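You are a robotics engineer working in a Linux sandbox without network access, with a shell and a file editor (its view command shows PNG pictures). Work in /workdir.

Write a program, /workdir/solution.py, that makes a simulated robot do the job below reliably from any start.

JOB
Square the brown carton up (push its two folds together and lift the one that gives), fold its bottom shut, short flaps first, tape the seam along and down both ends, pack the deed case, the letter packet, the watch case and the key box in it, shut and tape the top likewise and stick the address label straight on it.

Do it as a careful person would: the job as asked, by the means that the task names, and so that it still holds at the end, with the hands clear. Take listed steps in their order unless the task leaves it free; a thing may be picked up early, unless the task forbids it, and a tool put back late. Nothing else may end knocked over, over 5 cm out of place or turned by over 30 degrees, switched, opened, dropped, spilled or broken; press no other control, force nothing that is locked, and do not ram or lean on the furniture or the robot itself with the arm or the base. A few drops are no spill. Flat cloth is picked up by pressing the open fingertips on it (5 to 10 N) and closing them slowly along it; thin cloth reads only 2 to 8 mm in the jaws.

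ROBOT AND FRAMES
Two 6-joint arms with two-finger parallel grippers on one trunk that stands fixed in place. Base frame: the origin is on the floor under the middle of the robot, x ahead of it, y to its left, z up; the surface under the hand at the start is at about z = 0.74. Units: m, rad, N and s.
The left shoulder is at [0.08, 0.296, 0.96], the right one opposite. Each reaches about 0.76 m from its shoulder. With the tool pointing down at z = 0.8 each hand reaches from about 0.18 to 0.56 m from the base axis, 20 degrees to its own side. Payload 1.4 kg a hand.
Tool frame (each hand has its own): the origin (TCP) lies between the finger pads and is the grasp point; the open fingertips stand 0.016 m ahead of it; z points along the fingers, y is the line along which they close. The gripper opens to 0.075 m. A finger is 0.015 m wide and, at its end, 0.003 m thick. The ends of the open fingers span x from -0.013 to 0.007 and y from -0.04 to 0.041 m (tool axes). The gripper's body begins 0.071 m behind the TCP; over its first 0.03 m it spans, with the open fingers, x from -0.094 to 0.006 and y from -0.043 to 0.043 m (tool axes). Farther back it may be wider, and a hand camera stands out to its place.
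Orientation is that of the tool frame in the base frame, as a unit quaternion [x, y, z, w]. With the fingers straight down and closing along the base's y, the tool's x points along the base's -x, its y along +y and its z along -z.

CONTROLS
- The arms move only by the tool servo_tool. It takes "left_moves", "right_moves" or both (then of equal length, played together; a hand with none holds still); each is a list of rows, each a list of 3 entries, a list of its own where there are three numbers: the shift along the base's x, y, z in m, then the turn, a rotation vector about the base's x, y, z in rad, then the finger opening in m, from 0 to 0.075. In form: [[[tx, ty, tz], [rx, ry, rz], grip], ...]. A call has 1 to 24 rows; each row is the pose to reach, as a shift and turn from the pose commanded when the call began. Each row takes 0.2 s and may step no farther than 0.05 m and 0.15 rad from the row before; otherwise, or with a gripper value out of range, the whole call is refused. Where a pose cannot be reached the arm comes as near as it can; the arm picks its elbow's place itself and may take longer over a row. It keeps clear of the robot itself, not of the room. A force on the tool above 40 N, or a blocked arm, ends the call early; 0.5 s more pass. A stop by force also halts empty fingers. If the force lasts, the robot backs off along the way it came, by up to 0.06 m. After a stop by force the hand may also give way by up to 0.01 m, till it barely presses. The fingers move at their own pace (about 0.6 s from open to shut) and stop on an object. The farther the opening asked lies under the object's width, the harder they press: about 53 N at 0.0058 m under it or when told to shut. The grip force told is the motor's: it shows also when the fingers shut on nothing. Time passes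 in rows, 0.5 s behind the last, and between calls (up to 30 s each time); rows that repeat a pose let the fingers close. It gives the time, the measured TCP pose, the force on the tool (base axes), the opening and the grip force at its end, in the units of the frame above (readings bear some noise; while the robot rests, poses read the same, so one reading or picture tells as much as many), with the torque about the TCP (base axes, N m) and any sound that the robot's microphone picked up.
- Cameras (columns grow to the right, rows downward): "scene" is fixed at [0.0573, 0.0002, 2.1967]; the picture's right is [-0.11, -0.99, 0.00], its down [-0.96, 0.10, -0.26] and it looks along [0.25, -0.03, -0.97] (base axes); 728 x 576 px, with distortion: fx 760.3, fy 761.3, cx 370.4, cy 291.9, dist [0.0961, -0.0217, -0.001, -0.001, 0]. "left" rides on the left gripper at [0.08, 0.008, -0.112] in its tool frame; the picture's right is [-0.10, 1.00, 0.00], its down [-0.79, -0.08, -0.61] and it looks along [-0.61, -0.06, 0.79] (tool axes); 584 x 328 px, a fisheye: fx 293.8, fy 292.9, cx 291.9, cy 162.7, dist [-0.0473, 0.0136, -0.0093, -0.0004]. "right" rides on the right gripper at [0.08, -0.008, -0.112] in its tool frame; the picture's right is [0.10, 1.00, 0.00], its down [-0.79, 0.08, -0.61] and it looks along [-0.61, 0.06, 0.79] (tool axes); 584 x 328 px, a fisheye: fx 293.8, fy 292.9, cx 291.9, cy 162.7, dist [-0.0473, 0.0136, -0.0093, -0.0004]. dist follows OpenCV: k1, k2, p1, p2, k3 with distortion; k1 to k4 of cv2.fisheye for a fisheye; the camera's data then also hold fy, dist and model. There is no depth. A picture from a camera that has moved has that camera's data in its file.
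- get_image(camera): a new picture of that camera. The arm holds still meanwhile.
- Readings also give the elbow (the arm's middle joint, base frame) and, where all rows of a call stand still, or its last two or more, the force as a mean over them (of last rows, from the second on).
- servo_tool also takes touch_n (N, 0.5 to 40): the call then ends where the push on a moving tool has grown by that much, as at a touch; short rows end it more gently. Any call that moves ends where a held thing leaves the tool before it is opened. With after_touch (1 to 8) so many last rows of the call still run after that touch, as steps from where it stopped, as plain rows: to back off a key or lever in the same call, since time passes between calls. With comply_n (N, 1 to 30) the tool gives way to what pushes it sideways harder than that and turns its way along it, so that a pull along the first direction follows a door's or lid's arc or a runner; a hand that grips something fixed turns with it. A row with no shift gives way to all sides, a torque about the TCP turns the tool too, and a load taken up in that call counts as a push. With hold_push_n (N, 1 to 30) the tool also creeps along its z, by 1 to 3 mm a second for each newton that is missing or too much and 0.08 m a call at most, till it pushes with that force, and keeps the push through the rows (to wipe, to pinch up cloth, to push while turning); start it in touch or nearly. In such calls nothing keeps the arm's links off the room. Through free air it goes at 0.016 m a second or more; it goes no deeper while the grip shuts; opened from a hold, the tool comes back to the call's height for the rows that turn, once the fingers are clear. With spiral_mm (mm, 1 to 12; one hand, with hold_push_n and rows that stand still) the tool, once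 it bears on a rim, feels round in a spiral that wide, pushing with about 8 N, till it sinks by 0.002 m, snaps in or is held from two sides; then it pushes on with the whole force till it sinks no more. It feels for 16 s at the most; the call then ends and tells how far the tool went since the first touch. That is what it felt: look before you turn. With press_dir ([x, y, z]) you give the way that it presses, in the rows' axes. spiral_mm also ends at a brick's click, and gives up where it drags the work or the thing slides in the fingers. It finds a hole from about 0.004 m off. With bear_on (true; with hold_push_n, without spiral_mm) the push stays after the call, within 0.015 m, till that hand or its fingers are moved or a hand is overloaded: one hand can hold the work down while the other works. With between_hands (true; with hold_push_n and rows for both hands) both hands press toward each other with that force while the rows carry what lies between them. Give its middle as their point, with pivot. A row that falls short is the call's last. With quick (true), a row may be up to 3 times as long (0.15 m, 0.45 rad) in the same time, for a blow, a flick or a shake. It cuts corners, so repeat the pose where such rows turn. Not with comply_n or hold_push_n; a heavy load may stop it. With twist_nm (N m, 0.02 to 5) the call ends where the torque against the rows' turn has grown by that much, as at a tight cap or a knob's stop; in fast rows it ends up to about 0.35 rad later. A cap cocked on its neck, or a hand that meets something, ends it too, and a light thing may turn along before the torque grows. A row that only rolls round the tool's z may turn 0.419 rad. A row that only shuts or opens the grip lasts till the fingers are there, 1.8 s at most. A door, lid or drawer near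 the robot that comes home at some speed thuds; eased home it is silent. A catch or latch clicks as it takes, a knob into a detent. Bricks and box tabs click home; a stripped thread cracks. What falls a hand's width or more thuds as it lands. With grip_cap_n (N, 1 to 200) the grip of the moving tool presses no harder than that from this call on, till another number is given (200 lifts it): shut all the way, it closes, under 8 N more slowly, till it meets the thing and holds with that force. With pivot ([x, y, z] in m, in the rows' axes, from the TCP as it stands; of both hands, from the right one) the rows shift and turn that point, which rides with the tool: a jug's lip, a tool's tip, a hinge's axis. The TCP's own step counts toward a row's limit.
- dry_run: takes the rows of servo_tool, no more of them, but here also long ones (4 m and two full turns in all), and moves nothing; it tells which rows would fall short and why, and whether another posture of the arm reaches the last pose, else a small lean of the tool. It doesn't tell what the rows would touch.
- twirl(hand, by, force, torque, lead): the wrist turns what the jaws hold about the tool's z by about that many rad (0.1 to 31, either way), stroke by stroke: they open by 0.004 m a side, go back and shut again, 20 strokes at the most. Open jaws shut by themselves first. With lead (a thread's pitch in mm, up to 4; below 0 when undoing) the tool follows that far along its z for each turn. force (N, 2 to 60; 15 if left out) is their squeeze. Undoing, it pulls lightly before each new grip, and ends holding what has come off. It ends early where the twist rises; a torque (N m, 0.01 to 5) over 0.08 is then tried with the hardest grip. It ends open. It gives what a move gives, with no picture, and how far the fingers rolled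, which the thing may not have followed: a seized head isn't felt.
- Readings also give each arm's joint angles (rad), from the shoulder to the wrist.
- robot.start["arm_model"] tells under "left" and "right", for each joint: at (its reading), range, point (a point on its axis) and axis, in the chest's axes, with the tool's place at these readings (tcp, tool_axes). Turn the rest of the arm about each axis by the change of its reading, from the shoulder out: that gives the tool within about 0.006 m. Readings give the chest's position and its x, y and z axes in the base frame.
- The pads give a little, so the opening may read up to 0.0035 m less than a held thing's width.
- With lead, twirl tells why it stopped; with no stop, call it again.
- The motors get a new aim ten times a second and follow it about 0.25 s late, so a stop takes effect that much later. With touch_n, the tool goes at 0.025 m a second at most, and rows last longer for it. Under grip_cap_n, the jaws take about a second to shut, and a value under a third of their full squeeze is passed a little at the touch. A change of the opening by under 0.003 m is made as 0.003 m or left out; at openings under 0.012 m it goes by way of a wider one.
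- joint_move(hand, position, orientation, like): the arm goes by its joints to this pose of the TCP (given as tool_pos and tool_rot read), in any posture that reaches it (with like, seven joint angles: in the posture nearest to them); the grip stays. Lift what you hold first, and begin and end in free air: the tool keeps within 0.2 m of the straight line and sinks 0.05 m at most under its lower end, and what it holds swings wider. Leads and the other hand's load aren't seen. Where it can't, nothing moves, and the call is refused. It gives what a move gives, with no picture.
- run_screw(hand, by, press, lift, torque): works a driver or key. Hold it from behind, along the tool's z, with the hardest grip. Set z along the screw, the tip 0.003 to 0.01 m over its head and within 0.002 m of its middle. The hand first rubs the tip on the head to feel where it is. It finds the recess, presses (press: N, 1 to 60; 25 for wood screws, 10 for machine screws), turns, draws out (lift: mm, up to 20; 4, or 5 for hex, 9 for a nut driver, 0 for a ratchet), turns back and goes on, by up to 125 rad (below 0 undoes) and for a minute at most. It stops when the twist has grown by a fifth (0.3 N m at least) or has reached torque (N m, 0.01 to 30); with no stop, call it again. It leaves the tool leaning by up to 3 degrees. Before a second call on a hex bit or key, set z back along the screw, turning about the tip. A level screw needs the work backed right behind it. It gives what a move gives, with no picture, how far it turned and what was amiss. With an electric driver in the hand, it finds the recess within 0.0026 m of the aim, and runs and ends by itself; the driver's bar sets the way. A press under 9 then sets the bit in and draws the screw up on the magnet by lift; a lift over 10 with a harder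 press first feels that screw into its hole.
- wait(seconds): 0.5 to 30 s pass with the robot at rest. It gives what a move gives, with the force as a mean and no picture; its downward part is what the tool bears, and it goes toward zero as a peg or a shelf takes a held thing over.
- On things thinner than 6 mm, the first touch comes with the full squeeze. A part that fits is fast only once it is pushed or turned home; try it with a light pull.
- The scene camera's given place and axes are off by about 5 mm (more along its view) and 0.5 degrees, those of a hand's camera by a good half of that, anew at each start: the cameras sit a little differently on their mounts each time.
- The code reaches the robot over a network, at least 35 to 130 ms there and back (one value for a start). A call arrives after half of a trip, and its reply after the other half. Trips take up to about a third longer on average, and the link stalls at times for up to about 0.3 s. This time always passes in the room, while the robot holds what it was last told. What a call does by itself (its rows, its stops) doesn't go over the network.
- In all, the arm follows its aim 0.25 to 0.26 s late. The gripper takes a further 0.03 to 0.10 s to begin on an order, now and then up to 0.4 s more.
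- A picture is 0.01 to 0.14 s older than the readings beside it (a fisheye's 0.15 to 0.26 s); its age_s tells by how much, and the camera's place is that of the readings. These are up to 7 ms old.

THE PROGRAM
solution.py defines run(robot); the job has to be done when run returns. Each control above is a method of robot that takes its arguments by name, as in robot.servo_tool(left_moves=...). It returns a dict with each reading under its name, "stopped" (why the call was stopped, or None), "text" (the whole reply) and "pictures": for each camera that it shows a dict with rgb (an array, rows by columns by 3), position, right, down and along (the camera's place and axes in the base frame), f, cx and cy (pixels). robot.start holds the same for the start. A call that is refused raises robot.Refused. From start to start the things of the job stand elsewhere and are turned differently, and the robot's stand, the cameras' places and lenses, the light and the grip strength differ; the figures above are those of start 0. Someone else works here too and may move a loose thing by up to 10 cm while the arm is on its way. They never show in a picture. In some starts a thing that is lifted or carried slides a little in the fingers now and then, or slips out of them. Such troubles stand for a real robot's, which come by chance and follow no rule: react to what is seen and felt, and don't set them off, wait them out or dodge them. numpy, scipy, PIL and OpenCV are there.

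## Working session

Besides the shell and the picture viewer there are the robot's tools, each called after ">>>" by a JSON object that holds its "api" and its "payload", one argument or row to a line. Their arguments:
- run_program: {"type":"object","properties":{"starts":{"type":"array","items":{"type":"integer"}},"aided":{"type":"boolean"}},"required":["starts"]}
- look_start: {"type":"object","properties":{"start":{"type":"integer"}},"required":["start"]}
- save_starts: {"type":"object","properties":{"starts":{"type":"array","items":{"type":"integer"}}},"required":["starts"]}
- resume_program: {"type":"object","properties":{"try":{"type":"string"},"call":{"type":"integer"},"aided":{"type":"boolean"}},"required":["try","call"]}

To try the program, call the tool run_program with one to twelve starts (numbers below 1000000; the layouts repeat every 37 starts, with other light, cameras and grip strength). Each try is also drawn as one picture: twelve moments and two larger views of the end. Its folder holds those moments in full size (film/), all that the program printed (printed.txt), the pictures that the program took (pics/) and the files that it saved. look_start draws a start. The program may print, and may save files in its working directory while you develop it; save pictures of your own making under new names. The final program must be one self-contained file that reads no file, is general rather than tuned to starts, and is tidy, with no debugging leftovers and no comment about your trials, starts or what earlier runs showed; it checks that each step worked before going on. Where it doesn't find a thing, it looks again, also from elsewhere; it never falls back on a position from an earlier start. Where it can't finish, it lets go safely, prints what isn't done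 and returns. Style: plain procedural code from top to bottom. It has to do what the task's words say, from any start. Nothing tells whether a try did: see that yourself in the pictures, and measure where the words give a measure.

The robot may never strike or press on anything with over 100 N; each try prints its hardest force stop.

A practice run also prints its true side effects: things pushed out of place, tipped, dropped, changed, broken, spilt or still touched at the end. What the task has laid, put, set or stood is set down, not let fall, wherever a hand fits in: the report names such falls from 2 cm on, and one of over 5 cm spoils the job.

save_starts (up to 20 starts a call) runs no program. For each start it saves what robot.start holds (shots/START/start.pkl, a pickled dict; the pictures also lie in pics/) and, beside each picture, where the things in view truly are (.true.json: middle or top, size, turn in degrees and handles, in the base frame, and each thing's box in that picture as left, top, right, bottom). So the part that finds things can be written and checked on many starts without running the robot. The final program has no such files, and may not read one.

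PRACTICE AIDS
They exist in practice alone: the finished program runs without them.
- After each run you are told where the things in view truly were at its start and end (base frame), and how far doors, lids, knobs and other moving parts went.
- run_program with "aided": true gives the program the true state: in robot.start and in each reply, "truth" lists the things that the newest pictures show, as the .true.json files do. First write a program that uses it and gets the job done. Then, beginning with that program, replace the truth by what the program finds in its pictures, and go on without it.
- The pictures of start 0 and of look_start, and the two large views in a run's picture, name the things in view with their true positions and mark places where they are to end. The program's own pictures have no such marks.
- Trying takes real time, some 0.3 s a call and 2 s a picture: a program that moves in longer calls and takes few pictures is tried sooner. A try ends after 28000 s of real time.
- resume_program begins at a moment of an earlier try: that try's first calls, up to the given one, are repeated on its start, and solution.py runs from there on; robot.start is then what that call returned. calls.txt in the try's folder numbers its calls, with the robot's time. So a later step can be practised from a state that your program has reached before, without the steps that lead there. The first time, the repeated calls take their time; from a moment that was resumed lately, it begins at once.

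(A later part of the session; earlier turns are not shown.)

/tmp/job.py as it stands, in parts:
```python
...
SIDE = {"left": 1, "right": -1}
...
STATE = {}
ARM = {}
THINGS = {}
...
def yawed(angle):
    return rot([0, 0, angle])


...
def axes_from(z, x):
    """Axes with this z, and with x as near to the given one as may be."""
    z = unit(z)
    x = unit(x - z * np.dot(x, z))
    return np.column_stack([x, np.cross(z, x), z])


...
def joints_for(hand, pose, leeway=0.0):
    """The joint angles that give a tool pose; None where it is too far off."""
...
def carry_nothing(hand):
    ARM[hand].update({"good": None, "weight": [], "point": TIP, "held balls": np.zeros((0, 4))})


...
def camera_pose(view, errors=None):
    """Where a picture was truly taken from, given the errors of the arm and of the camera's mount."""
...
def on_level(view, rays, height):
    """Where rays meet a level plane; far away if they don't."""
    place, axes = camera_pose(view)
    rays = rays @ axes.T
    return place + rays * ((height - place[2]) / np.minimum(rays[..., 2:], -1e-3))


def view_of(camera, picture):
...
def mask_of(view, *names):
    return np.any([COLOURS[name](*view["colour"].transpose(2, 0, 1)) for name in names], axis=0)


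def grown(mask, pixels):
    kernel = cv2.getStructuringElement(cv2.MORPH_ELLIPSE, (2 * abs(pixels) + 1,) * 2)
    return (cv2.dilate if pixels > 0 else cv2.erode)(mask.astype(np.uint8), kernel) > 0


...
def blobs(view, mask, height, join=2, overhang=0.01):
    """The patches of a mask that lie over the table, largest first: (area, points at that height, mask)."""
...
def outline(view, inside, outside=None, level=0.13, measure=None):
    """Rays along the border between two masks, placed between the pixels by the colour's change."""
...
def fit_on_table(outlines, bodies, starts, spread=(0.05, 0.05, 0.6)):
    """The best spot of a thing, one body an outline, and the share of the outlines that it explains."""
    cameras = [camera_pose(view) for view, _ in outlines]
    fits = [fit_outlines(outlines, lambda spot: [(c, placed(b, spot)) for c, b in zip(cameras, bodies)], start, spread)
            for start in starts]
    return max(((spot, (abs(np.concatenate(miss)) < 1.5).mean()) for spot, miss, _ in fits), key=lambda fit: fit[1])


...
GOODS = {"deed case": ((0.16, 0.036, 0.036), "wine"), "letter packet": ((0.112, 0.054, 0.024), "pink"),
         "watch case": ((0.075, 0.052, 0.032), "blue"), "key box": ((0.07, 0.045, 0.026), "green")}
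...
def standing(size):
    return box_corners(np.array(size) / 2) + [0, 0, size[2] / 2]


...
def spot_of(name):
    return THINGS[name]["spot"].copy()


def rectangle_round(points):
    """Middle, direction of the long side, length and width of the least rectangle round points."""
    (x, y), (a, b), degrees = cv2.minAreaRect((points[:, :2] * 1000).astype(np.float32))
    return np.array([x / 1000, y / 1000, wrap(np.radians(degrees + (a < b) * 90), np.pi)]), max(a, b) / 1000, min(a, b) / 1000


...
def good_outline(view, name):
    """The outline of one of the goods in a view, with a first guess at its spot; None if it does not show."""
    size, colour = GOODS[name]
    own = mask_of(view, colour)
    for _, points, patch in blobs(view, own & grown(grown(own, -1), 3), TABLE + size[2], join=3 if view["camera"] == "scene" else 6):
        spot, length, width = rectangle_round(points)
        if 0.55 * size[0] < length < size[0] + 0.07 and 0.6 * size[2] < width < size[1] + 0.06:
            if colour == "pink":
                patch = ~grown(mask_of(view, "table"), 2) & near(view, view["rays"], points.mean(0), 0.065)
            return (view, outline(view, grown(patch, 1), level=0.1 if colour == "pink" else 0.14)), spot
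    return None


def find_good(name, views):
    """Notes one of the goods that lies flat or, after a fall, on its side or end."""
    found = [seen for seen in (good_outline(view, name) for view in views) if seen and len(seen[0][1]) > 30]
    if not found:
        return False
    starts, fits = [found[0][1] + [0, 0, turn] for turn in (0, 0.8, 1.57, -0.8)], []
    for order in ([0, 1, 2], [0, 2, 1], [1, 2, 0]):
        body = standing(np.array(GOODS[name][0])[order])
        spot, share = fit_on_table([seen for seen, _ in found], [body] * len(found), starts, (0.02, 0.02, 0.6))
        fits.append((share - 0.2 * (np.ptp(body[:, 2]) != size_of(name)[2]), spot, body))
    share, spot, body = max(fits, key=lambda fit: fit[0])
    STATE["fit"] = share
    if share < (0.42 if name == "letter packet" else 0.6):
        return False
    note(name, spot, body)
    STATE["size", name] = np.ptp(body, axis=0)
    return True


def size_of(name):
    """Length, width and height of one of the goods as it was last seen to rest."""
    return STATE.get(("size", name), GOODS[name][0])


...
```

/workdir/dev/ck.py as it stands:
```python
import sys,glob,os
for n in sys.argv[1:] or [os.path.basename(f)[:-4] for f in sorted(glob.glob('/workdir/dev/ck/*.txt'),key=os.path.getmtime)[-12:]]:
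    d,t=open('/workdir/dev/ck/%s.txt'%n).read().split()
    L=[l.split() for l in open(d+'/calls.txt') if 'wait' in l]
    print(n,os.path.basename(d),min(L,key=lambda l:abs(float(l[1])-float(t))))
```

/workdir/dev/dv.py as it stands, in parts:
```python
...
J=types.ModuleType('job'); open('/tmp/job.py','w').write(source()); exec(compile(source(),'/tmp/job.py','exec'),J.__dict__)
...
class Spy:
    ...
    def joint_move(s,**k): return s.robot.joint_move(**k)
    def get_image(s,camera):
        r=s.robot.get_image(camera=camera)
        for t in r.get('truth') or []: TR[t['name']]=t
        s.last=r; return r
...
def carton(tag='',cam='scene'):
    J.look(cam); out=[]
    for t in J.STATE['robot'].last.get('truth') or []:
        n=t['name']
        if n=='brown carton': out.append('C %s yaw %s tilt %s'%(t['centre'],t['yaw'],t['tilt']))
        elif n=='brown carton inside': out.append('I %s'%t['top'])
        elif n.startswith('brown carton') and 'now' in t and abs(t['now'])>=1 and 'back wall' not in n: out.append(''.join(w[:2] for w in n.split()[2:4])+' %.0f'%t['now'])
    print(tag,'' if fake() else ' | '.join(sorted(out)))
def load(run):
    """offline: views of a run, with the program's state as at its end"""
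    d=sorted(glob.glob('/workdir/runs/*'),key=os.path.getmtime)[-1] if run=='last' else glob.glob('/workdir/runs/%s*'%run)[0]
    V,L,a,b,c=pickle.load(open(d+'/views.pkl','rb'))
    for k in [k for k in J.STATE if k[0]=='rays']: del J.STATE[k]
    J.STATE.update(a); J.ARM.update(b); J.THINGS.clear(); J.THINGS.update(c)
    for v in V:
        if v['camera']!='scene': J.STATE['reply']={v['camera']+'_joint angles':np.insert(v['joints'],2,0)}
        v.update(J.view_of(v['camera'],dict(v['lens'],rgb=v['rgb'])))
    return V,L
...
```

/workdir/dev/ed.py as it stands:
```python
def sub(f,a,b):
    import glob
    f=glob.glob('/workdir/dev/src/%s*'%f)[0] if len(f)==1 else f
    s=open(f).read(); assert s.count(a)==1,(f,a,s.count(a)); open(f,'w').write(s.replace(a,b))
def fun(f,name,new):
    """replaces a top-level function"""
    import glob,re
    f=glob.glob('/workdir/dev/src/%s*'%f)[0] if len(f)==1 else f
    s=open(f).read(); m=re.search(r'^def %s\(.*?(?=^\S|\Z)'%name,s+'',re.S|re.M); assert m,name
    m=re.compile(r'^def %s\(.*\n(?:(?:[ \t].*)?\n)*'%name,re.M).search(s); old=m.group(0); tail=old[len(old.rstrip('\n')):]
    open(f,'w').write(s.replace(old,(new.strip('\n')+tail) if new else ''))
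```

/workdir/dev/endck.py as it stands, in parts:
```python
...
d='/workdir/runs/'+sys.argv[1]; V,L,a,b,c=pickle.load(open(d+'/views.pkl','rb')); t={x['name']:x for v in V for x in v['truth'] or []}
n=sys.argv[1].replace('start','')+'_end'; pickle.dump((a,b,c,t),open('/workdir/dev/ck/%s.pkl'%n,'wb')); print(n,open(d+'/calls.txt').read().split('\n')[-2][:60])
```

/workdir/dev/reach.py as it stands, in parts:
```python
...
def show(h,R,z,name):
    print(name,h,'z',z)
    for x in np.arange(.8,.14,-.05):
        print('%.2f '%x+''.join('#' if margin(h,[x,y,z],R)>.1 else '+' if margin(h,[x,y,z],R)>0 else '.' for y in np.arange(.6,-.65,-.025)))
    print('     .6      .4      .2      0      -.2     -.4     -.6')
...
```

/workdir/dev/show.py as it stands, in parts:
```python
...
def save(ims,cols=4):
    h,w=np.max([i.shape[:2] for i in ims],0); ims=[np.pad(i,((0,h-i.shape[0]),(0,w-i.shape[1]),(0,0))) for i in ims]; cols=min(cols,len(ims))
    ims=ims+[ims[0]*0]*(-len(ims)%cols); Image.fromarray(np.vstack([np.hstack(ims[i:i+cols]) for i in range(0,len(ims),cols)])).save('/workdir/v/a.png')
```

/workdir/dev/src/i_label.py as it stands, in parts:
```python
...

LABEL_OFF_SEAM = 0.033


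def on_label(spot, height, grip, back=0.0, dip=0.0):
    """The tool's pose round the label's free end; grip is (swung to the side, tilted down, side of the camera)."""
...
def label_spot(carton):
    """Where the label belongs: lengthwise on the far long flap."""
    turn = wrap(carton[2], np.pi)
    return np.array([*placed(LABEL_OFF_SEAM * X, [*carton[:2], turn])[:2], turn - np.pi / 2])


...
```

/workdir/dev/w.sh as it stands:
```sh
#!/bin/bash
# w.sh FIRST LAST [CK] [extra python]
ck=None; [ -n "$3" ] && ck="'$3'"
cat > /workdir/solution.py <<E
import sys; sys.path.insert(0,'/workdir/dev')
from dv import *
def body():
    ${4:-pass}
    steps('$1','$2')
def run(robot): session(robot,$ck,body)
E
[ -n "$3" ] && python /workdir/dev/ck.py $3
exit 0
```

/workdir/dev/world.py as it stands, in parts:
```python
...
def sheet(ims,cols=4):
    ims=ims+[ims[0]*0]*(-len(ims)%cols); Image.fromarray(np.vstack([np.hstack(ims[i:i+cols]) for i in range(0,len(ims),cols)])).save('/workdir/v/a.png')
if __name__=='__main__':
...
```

```bash
cd /workdir; cat > dev/at.py <<'E'
"""at.py RUN t0 t1 [cols] [scale] [camera]: pictures that the program took between two times -> v/a.png"""
import sys,glob,json,numpy as np,cv2,os
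from PIL import Image
d=glob.glob('/workdir/runs/%s*'%sys.argv[1])[0]; t0,t1=map(float,sys.argv[2:4]); cols=int(sys.argv[4]) if len(sys.argv)>4 else 3; k=float(sys.argv[5]) if len(sys.argv)>5 else .8
times=[float(l.split()[1]) for l in open(d+'/calls.txt') if 'get_image' in l]
pics=[f for f in sorted(glob.glob(d+'/pics/*.png')) if not os.path.basename(f).startswith('000_')]
print(len(times),len(pics))
ims=[]
for t,f in zip(times,pics):
    if t0<=t<=t1 and (len(sys.argv)<7 or sys.argv[6] in f):
        im=np.array(Image.open(f).convert('RGB')); im=cv2.resize(im,None,fx=584*k/im.shape[1],fy=584*k/im.shape[1],interpolation=cv2.INTER_AREA)
        cv2.putText(im,'%s t%.0f'%(os.path.basename(f)[:-4],t),(2,12),0,.45,(255,255,0)); ims.append(im); print(os.path.basename(f)[:-4],round(t),end=' | ')
H=max(i.shape[0] for i in ims); W=max(i.shape[1] for i in ims); ims=[np.pad(i,((0,H-i.shape[0]),(0,W-i.shape[1]),(0,0))) for i in ims]
ims+=[ims[0]*0]*(-len(ims)%cols); Image.fromarray(np.vstack([np.hstack(ims[i:i+cols]) for i in range(0,len(ims),cols)])).save('/workdir/v/a.png')
E
python3 dev/at.py 149_start170 540 585 3 .9
```

```text
107 107
338_scene 544 | 339_scene 544 | 342_right 546 | 343_scene 546 | 345_scene 550 | 346_scene 550 | 351_right 556 | 355_right 561 | 361_scene 569 | 363_scene 571 | 364_scene 571 | 369_right 577 | 373_right 583 | 
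```

View /workdir/v/a.png

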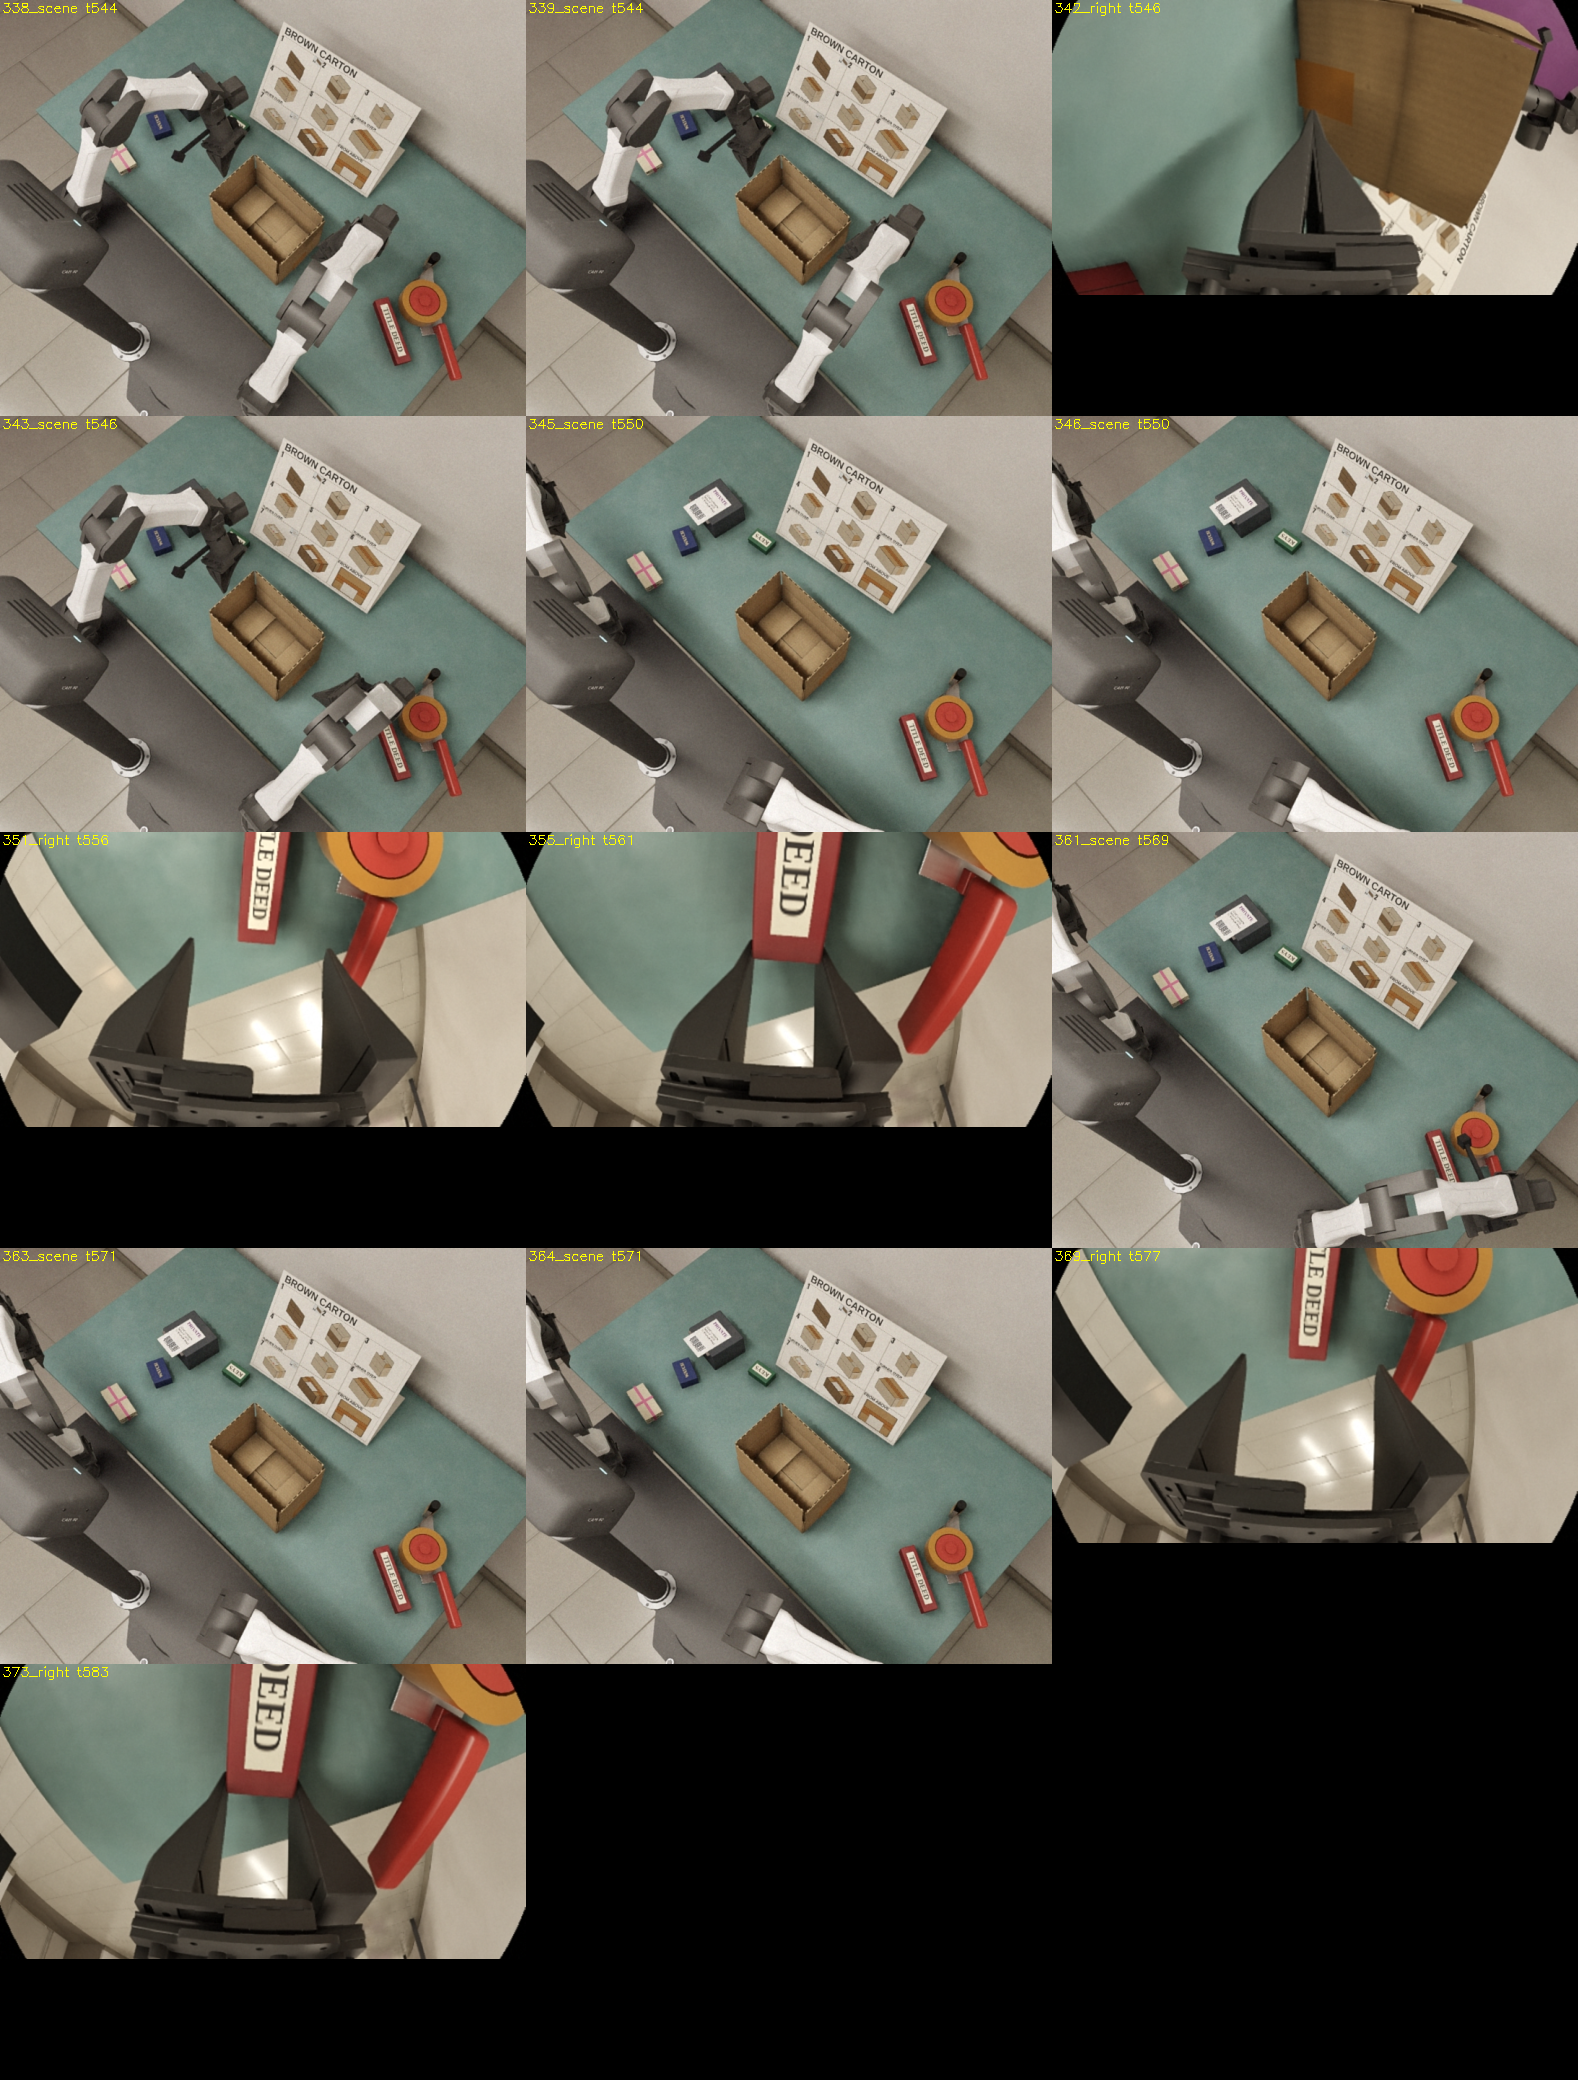

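```bash
cd /workdir && cat runs/149_start170/pics/355_right.json; echo; cat > /tmp/a.py <<'E'
import sys,json; sys.path.insert(0,'/workdir/dev')
from dv import *
def tool(f):
    c=json.load(open(f)); A=np.column_stack([c['right'],c['down'],c['along']]); s=-1 if 'right' in f else 1
    M=J.axes_from([-0.61, -0.06 * s, 0.79], np.array([-0.1 * s, 1, 0])); T=A@M.T
    return np.array(c['position'])-T@[.08,.008*s,-.112],T
for n in ('351','355','369','373'):
    p,T=tool('/workdir/runs/149_start170/pics/%s_right.json'%n); R=J.yawed(rad(-120))
    print(n,p,(p-[.419,-.409,.74])@R,T[:,2]@R,T[:,0]@R)
E
python3 /tmp/a.py; python3 dev/at.py 149_start166 480 520 3 .9 right; grep -h -B3 -A1 "ends.*False" runs/14[6-8]*/log.txt | cut -c1-150
```

```text
{"position": [0.4237, -0.4101, 0.8886], "right": [0.8945, -0.4425, -0.0641], "down": [-0.3243, -0.7408, 0.5882], "along": [-0.3078, -0.5053, -0.8062], "f": 293.8, "cx": 291.9, "cy": 162.7, "fy": 292.9, "dist": [-0.0473, 0.0136, -0.0093, -0.0004], "model": "fisheye", "age_s": 0.195}
351 [ 0.408 -0.433  0.879] [0.026 0.002 0.139] [-0.02  -0.071 -0.997] [-0.999  0.041  0.017]
355 [ 0.383 -0.476  0.774] [0.076 0.002 0.034] [-0.025 -0.065 -0.998] [-0.999  0.037  0.023]
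369 [ 0.409 -0.432  0.88 ] [0.025 0.003 0.14 ] [-0.018 -0.064 -0.998] [-0.999  0.033  0.016]
373 [ 0.385 -0.476  0.774] [0.075 0.004 0.034] [-0.024 -0.065 -0.998] [-1.     0.022  0.022]
170 170
314_right 486 | 318_right 491 | 332_right 513 | 336_right 519 | 
```

View /workdir/v/a.png

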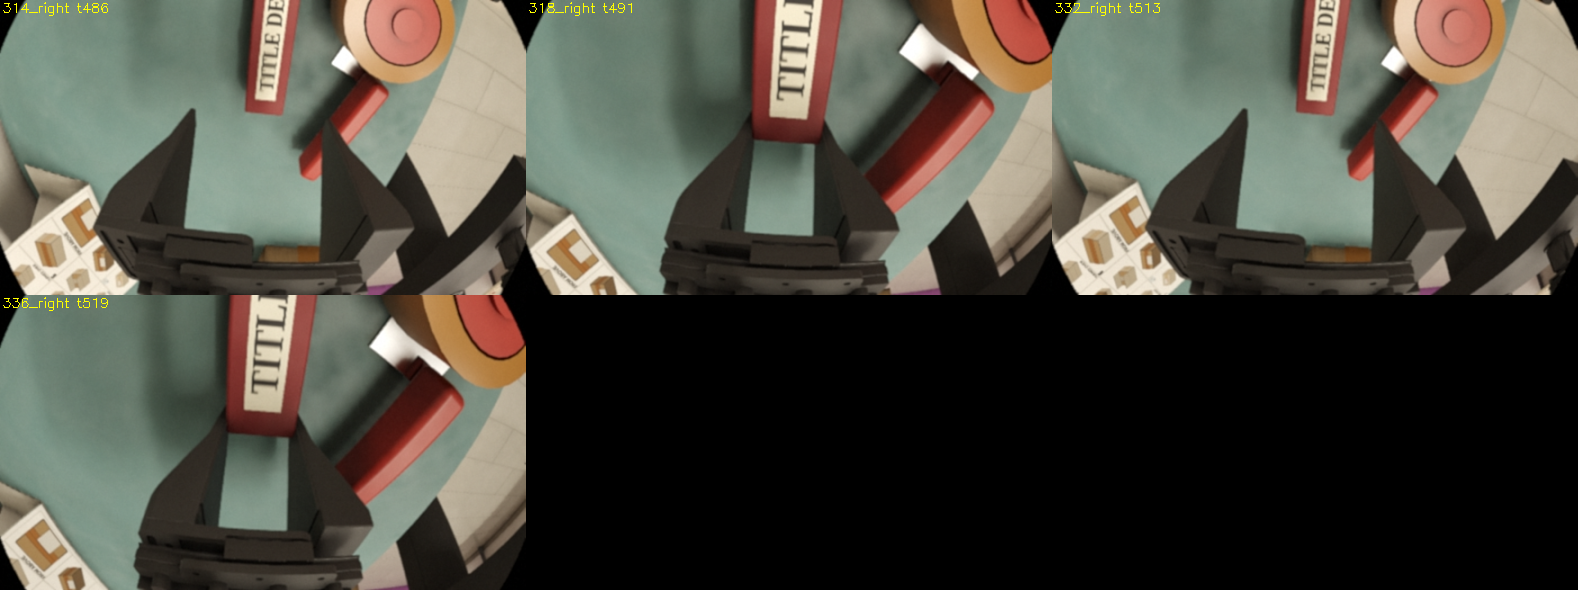

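```bash
cd /workdir && cat > dev/goodall.py <<'E'
"""hand views of goods in saved runs: error along and across"""
import sys; sys.path.insert(0,'/workdir/dev')
from dv import *
import dv,re
out=[]
for run in sys.argv[1:]:
    V=load(run)[0]
    for i,v in enumerate(V):
        if v['camera']=='scene' or v['t']<80 or v['arm'][v['camera']]['opening']<.074: continue
        J.ARM.update(v['arm']); p,A=J.camera_pose(v); aim=J.on_level(v,np.array([0,-.2,1.]),.76)
        for t in v['truth'] or []:
            n=t['name']
            if n in J.GOODS and np.linalg.norm(aim[:2]-t['centre'][:2])<.085 and t['centre'][2]<.77:
                J.STATE['size',n]=J.GOODS[n][0]; ok=J.find_good(n,[v]); s=J.spot_of(n) if ok else None
                e=ok and ((s[:2]-t['centre'][:2])@J.yawed(s[2])[:2,:2]*1000).round()
                print(run[:3]+run[9:],i,n[:4],e,'%.2f'%J.STATE['fit'] if ok else '')
E
R=$(ls runs | grep '^14[5-8]_' | tr '\n' ' '); python3 dev/goodall.py $R > /tmp/g0.txt 2>&1
cat > /tmp/e.py <<'E'
import sys; sys.path.insert(0,'/workdir/dev')
from ed import *
sub('d','''    """The outline of one of the goods in a view, with a first guess at its spot; None if it does not show."""''','''    """The outline of one of the goods in a view, with guesses at its spot, since an end may be out of sight."""''')
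sub('d','''            return (view, outline(view, grown(patch, 1), level=0.1 if colour == "pink" else 0.14)), spot
''','''            unseen = (size[0] - length) / 2 * yawed(spot[2]) @ X
            guesses = [spot + turn * Z for turn in (0, 0.8, 1.57, -0.8)] + [spot + unseen, spot - unseen]
            return (view, outline(view, grown(patch, 1), level=0.1 if colour == "pink" else 0.14)), guesses
''')
sub('d','''    starts, fits = [found[0][1] + [0, 0, turn] for turn in (0, 0.8, 1.57, -0.8)], []
''','''    starts, fits = found[0][1], []
''')
E
python3 /tmp/e.py;  python3 dev/goodall.py $R > /tmp/g1.txt 2>&1; wc -l /tmp/g0.txt; diff /tmp/g0.txt /tmp/g1.txt | grep '^[<>]' | sort -k2,3 | head -60; grep -c False /tmp/g1.txt
```

```text
41 /tmp/g0.txt
0
```

```bash
cd /workdir && cat > dev/pic.py <<'E'
"""views from the pictures of a standalone run (uncalibrated)"""
import sys,json; sys.path.insert(0,'/workdir/dev')
from dv import *
from PIL import Image
def fresh():
    J.STATE.clear(); J.THINGS.clear(); J.STATE.update({"table": {}, "gun's lie": "flat","table edges": np.array([[0.15, -0.85], [1.1, 0.85]])})
    for h in J.HANDS: J.ARM[h]={"offset": np.zeros(6), "shift": np.zeros(3), "mount": np.zeros(6)}; J.carry_nothing(h)
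def view(run,name):
    f=glob.glob('/workdir/runs/%s*/pics/%s_*.png'%(run,name) if '_' not in name else '/workdir/runs/%s*/pics/%s.png'%(run,name))[0]; c=json.load(open(f[:-3]+'json')); cam=f[:-4].split('_')[-1]
    if cam!='scene':
        A=np.column_stack([c['right'],c['down'],c['along']]); s=J.SIDE[cam]
        T=A@J.axes_from([-0.61, -0.06 * s, 0.79], np.array([-0.1 * s, 1, 0])).T
        J.STATE['reply']={cam+'_joint angles':np.insert(J.joints_for(cam,(np.array(c['position'])-T@[.08,.008*s,-.112],T),.2),2,0)}
    v=J.view_of(cam,dict(c,rgb=np.array(Image.open(f).convert('RGB')))); v['rgb']=np.array(Image.open(f).convert('RGB')); v['lens']=c
    return v
def prime(run):
    fresh()
    for cam in ('scene','left','right'):
        view(run,[os.path.basename(f)[:-4] for f in sorted(glob.glob('/workdir/runs/%s*/pics/*_%s.png'%(run,cam)))][1])
E
cat > /tmp/a.py <<'E'
import sys; sys.path.insert(0,'/workdir/dev')
from pic import *
for run,names in (('149_start170',['346','351','355','369','373']),('149_start166',['314','318'])):
    prime(run)
    for n in names:
        v=view(run,n); o,g=J.good_outline(v,'deed case') or (None,None)
        if o: print(n,[(s.round(3),round(sh,2)) for s,sh in (J.fit_on_table([o],[J.standing(J.size_of('deed case'))],[k],(.02,.02,.6)) for k in (g[0],g[4],g[5]))])
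E
python3 /tmp/a.py | sed 's/array//g;s/np.float64//g'; python3 dev/at.py 149_start146 160 170 3 .8 right;  python3 dev/at.py 149_start146 580 630 3 .8 right
```

```text
346 [(([ 0.422, -0.397,  1.054]), (0.78)), (([ 0.422, -0.397,  1.054]), (0.77)), (([ 0.422, -0.397,  1.054]), (0.78))]
351 [(([ 0.404, -0.418,  1.018]), (0.58)), (([ 0.418, -0.397,  1.018]), (0.75)), (([ 0.39 , -0.441,  1.018]), (0.58))]
369 [(([ 0.405, -0.418,  1.029]), (0.59)), (([ 0.418, -0.397,  1.03 ]), (0.76)), (([ 0.391, -0.441,  1.029]), (0.59))]
314 [(([ 0.537, -0.465, -1.565]), (0.65)), (([ 0.537, -0.489, -1.565]), (0.84)), (([ 0.537, -0.439, -1.565]), (0.65))]
318 [(([ 0.449, -0.409,  1.195]), (0.93)), (([ 0.46 , -0.381,  1.194]), (0.94)), (([ 0.438, -0.437,  1.195]), (0.93))]
167 167
125_right 168 | 167 167
376_right 588 | 391_right 604 | 403_right 619 | 409_right 625 | 
```

View /workdir/v/a.png

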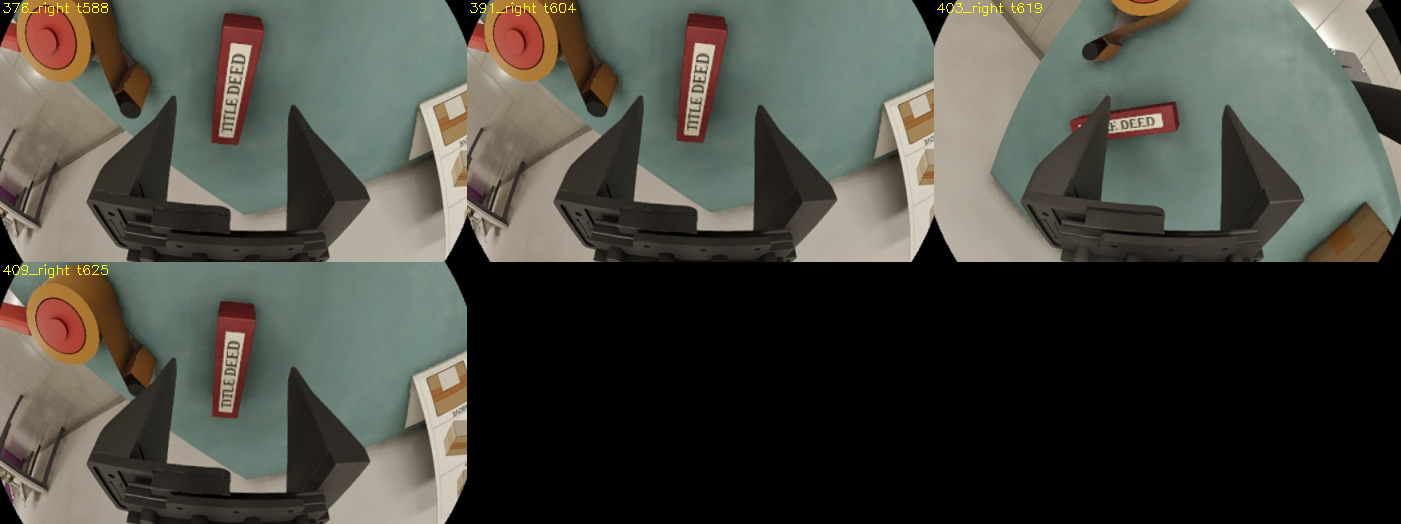

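```bash
cd /workdir && cat > /tmp/a.py <<'E'
import sys; sys.path.insert(0,'/workdir/dev')
from pic import *
ims=[]
run='149_start146'; prime(run)
print([os.path.basename(f)[:-4] for f in sorted(glob.glob('/workdir/runs/149_start146/pics/3[6-9]*.png'))])
for n in ['125','376','409']:
    v=view(run,n); o,g=J.good_outline(v,'deed case') or (None,None)
    own=J.mask_of(v,'wine'); im=v['rgb'].copy(); im[own]=(0,0,255); ims.append(im)
    for _, points, patch in J.blobs(v, own & J.grown(J.grown(own, -1), 3), J.TABLE + .036, join=6): print('   ',J.rectangle_round(points))
    m=(v['colour'][...,0]>.6); m[:,:240]=0; m=J.grown(m,-2); print(np.percentile(v['colour'][m],[5,50,95],axis=0))
    m=J.mask_of(v,'red'); m[:,200:]=0; m=J.grown(m,-2); print(m.any() and np.percentile(v['colour'][m],[5,50,95],axis=0))
    if o: print(n,[(s.round(3),round(sh,2)) for s,sh in (J.fit_on_table([o],[J.standing(J.size_of('deed case'))],[k],(.02,.02,.6)) for k in (g[0],g[4],g[5]))])
Image.fromarray(np.hstack(ims)).save('/workdir/v/a.png')
E
python3 /tmp/a.py | sed 's/array//g;s/np.float64//g'
```

```text
['362_scene', '365_scene', '366_scene', '369_right', '370_scene', '371_scene', '376_right', '377_scene', '383_scene', '385_scene', '386_scene', '391_right', '392_scene', '398_scene']
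    (([ 0.484, -0.603, -0.654]), 0.23812680053710938, 0.041410602569580075)
    (([ 0.262, -0.779,  0.111]), 0.08442678833007812, 0.03929846954345703)
    (([ 0.291, -0.677,  1.545]), 0.0305849723815918, 0.011435647010803223)
[[ 0.939 -0.012 -1.549]
 [ 1.116  0.018 -1.179]
 [ 1.241  0.05  -0.757]]
[[ 1.095 -0.152 -1.18 ]
 [ 1.19  -0.129 -0.771]
 [ 1.287 -0.102 -0.653]]
    (([ 0.557, -0.583, -0.644]), 0.20053634643554688, 0.039031333923339843)
    (([ 0.308, -0.767,  0.539]), 0.04200080490112305, 0.0182564697265625)
    (([ 0.364, -0.738, -0.228]), 0.01874970054626465, 0.007101726055145263)
[[ 0.921 -0.007 -1.495]
 [ 1.071  0.017 -0.977]
 [ 1.206  0.046 -0.753]]
[[ 0.889 -0.122 -0.913]
 [ 1.009 -0.089 -0.562]
 [ 1.211 -0.068 -0.424]]
376 [(([ 0.553, -0.581, -0.685]), (0.43)), (([ 0.553, -0.581, -0.685]), (0.43)), (([ 0.553, -0.581, -0.685]), (0.43))]
    (([ 0.558, -0.585, -0.656]), 0.2107945556640625, 0.03900008010864258)
    (([ 0.296, -0.779,  0.525]), 0.07085340881347656, 0.013656076431274413)
    (([ 0.35 , -0.728, -0.883]), 0.05403831100463867, 0.024200096130371093)
[[ 0.942 -0.01  -1.571]
 [ 1.108  0.017 -1.12 ]
 [ 1.243  0.051 -0.778]]
[[ 0.906 -0.143 -0.991]
 [ 1.068 -0.1   -0.633]
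 [ 1.228 -0.071 -0.431]]
409 [(([ 0.556, -0.58 , -0.639]), (0.49)), (([ 0.556, -0.58 , -0.639]), (0.49)), (([ 0.556, -0.58 , -0.64 ]), (0.49))]
```

View /workdir/v/a.png

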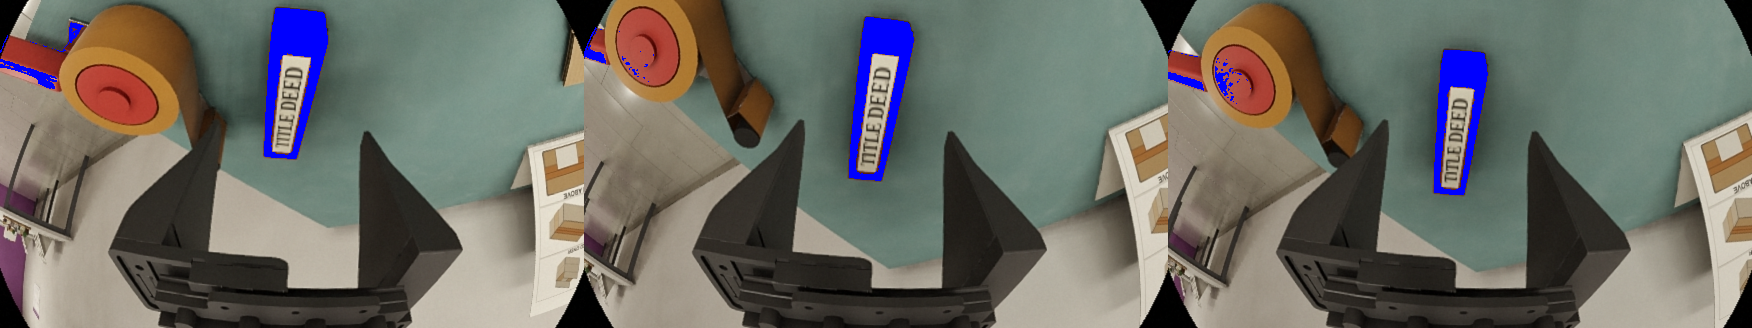

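```bash
cd /workdir && cat > /tmp/a.py <<'E'
import glob,pickle,numpy as np,os
for f in sorted(glob.glob('/workdir/dev/ck/*_label.pkl')):
    a,b,c,t=pickle.load(open(f,'rb'))
    l=t.get('address label'); k=t.get('brown carton')
    if l and k:
        cs=c['carton']['spot']; d=np.array(l['centre'][:2])-cs[:2]; th=(cs[2]+np.pi/2)%np.pi-np.pi/2
        print(os.path.basename(f)[:-10],'label-carton(true) %.0f'%((l['yaw']-k['yaw']+45)%90-45),'seen %.1f'%((l['yaw']-np.degrees(cs[2])+45)%90-45),'off',(1000*np.array([d@[np.cos(th),np.sin(th)],d@[-np.sin(th),np.cos(th)]])).round(),'turn %.2f'%th,'feeder',c['feeder']['spot'].round(2))
E
python3 /tmp/a.py; python3 dev/at.py 149_start161 990 1100 4 .7
```

```text
102_36 label-carton(true) 2 seen 2.0 off [37.  4.] turn 0.00 feeder [0.59 0.43 0.49]
103_52 label-carton(true) 2 seen 0.7 off [30. -1.] turn -0.03 feeder [0.61 0.46 0.14]
124_73 label-carton(true) 1 seen 0.7 off [37.  1.] turn 0.01 feeder [0.59 0.43 0.5 ]
129_89 label-carton(true) 3 seen 1.9 off [27. -5.] turn 0.00 feeder [0.61 0.46 0.14]
130_91 label-carton(true) -3 seen -3.8 off [23. -1.] turn 0.71 feeder [0.48 0.21 0.45]
134_111 label-carton(true) 3 seen 3.0 off [36.  6.] turn 0.02 feeder [ 0.62  0.31 -0.4 ]
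134_113 label-carton(true) 1 seen 0.2 off [43. -5.] turn 0.01 feeder [ 0.6   0.38 -0.53]
134_114 label-carton(true) 0 seen -0.7 off [48. -4.] turn -0.02 feeder [0.57 0.29 0.02]
135_112 label-carton(true) 0 seen -0.0 off [20.  6.] turn 0.00 feeder [ 0.63  0.29 -0.42]
135_116 label-carton(true) 1 seen 1.0 off [42. -1.] turn -0.04 feeder [ 0.55  0.34 -0.16]
135_117 label-carton(true) 1 seen 0.1 off [37. -2.] turn -0.04 feeder [ 0.62  0.29 -0.38]
137_118 label-carton(true) 3 seen 2.4 off [55. -5.] turn -0.02 feeder [0.72 0.36 0.08]
137_120 label-carton(true) 1 seen 0.1 off [42. -3.] turn -0.02 feeder [0.58 0.29 0.01]
137_121 label-carton(true) 1 seen 1.4 off [25.  2.] turn -0.01 feeder [ 0.47  0.47 -0.03]
137_122 label-carton(true) 0 seen 0.4 off [38. -5.] turn -0.04 feeder [ 0.59  0.37 -0.32]
137_123 label-carton(true) 0 seen -0.8 off [27. -8.] turn -0.00 feeder [0.54 0.24 0.01]
139_119 label-carton(true) 3 seen 2.5 off [30.  0.] turn -0.04 feeder [ 0.69  0.45 -0.3 ]
139_125 label-carton(true) 2 seen 0.5 off [42. -7.] turn -0.01 feeder [ 0.56  0.24 -0.17]
139_127 label-carton(true) 3 seen 1.8 off [31.  1.] turn 0.02 feeder [0.53 0.41 0.2 ]
139_130 label-carton(true) 1 seen 1.6 off [36. -2.] turn 0.02 feeder [ 0.54  0.38 -0.02]
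144_131 label-carton(true) 0 seen 0.3 off [33. -4.] turn -0.01 feeder [ 0.56  0.33 -0.62]
144_134 label-carton(true) 1 seen 1.1 off [18.  8.] turn 0.02 feeder [0.72 0.37 0.24]
144_135 label-carton(true) 1 seen 1.0 off [41.  6.] turn -0.00 feeder [0.68 0.35 0.36]
148_137 label-carton(true) 4 seen 2.7 off [ 36. -18.] turn -0.01 feeder [0.52 0.28 0.48]
148_139 label-carton(true) 3 seen 2.7 off [35.  0.] turn -0.01 feeder [0.62 0.3  0.53]
148_140 label-carton(true) 2 seen 2.2 off [41.  3.] turn -0.00 feeder [ 0.49  0.28 -0.01]
148_141 label-carton(true) 3 seen 3.2 off [43.  9.] turn -0.02 feeder [0.54 0.34 0.28]
148_142 label-carton(true) 0 seen -0.7 off [41. -6.] turn -0.00 feeder [ 0.6   0.32 -0.08]
148_143 label-carton(true) 3 seen 3.2 off [37.  1.] turn -0.04 feeder [0.52 0.34 0.11]
148_144 label-carton(true) 0 seen -0.7 off [30. -0.] turn -0.04 feeder [ 0.57  0.22 -0.23]
150 150
607_scene 1004 | 611_right 1011 | 612_scene 1011 | 613_scene 1012 | 616_scene 1017 | 618_scene 1022 | 619_scene 1022 | 621_scene 1026 | 625_left 1032 | 627_left 1033 | 636_left 1052 | 637_scene 1052 | 653_scene 1097 | 654_scene 1097 | 655_scene 1097 | 657_scene 1098 | 
```

View /workdir/v/a.png

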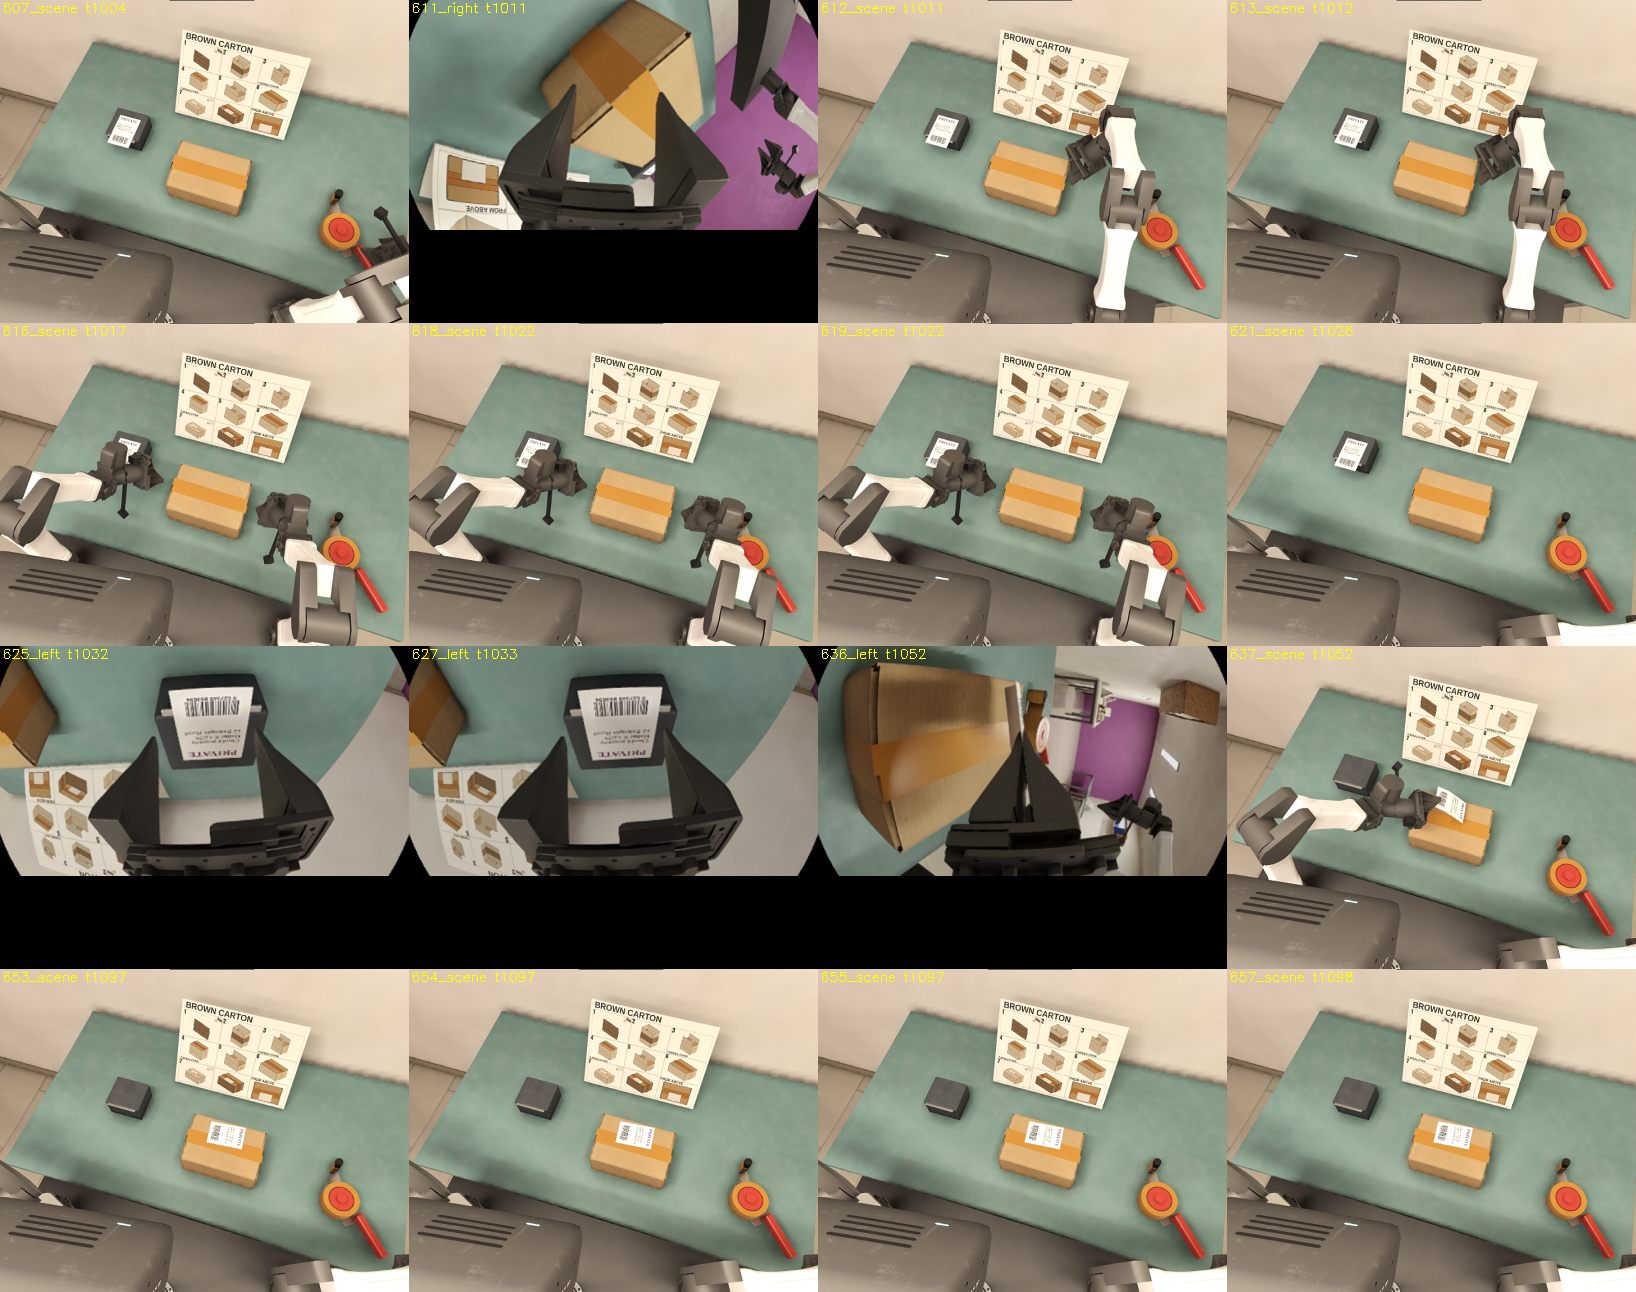

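```bash
cd /workdir && cat > /tmp/e.py <<'E'
import sys; sys.path.insert(0,'/workdir/dev')
from ed import *
sub('i','''LABEL_OFF_SEAM = 0.033
''','''LABEL_OFF_SEAM = 0.033
# The carton's walls spring back a little out of square, so its long edges lie askew by this much.
SKEW = -0.023
''')
sub('i',"turn - np.pi / 2])","turn + SKEW - np.pi / 2])")
E
python3 /tmp/e.py; dev/w.sh look_round return_gun
```

```text
(no output)
```

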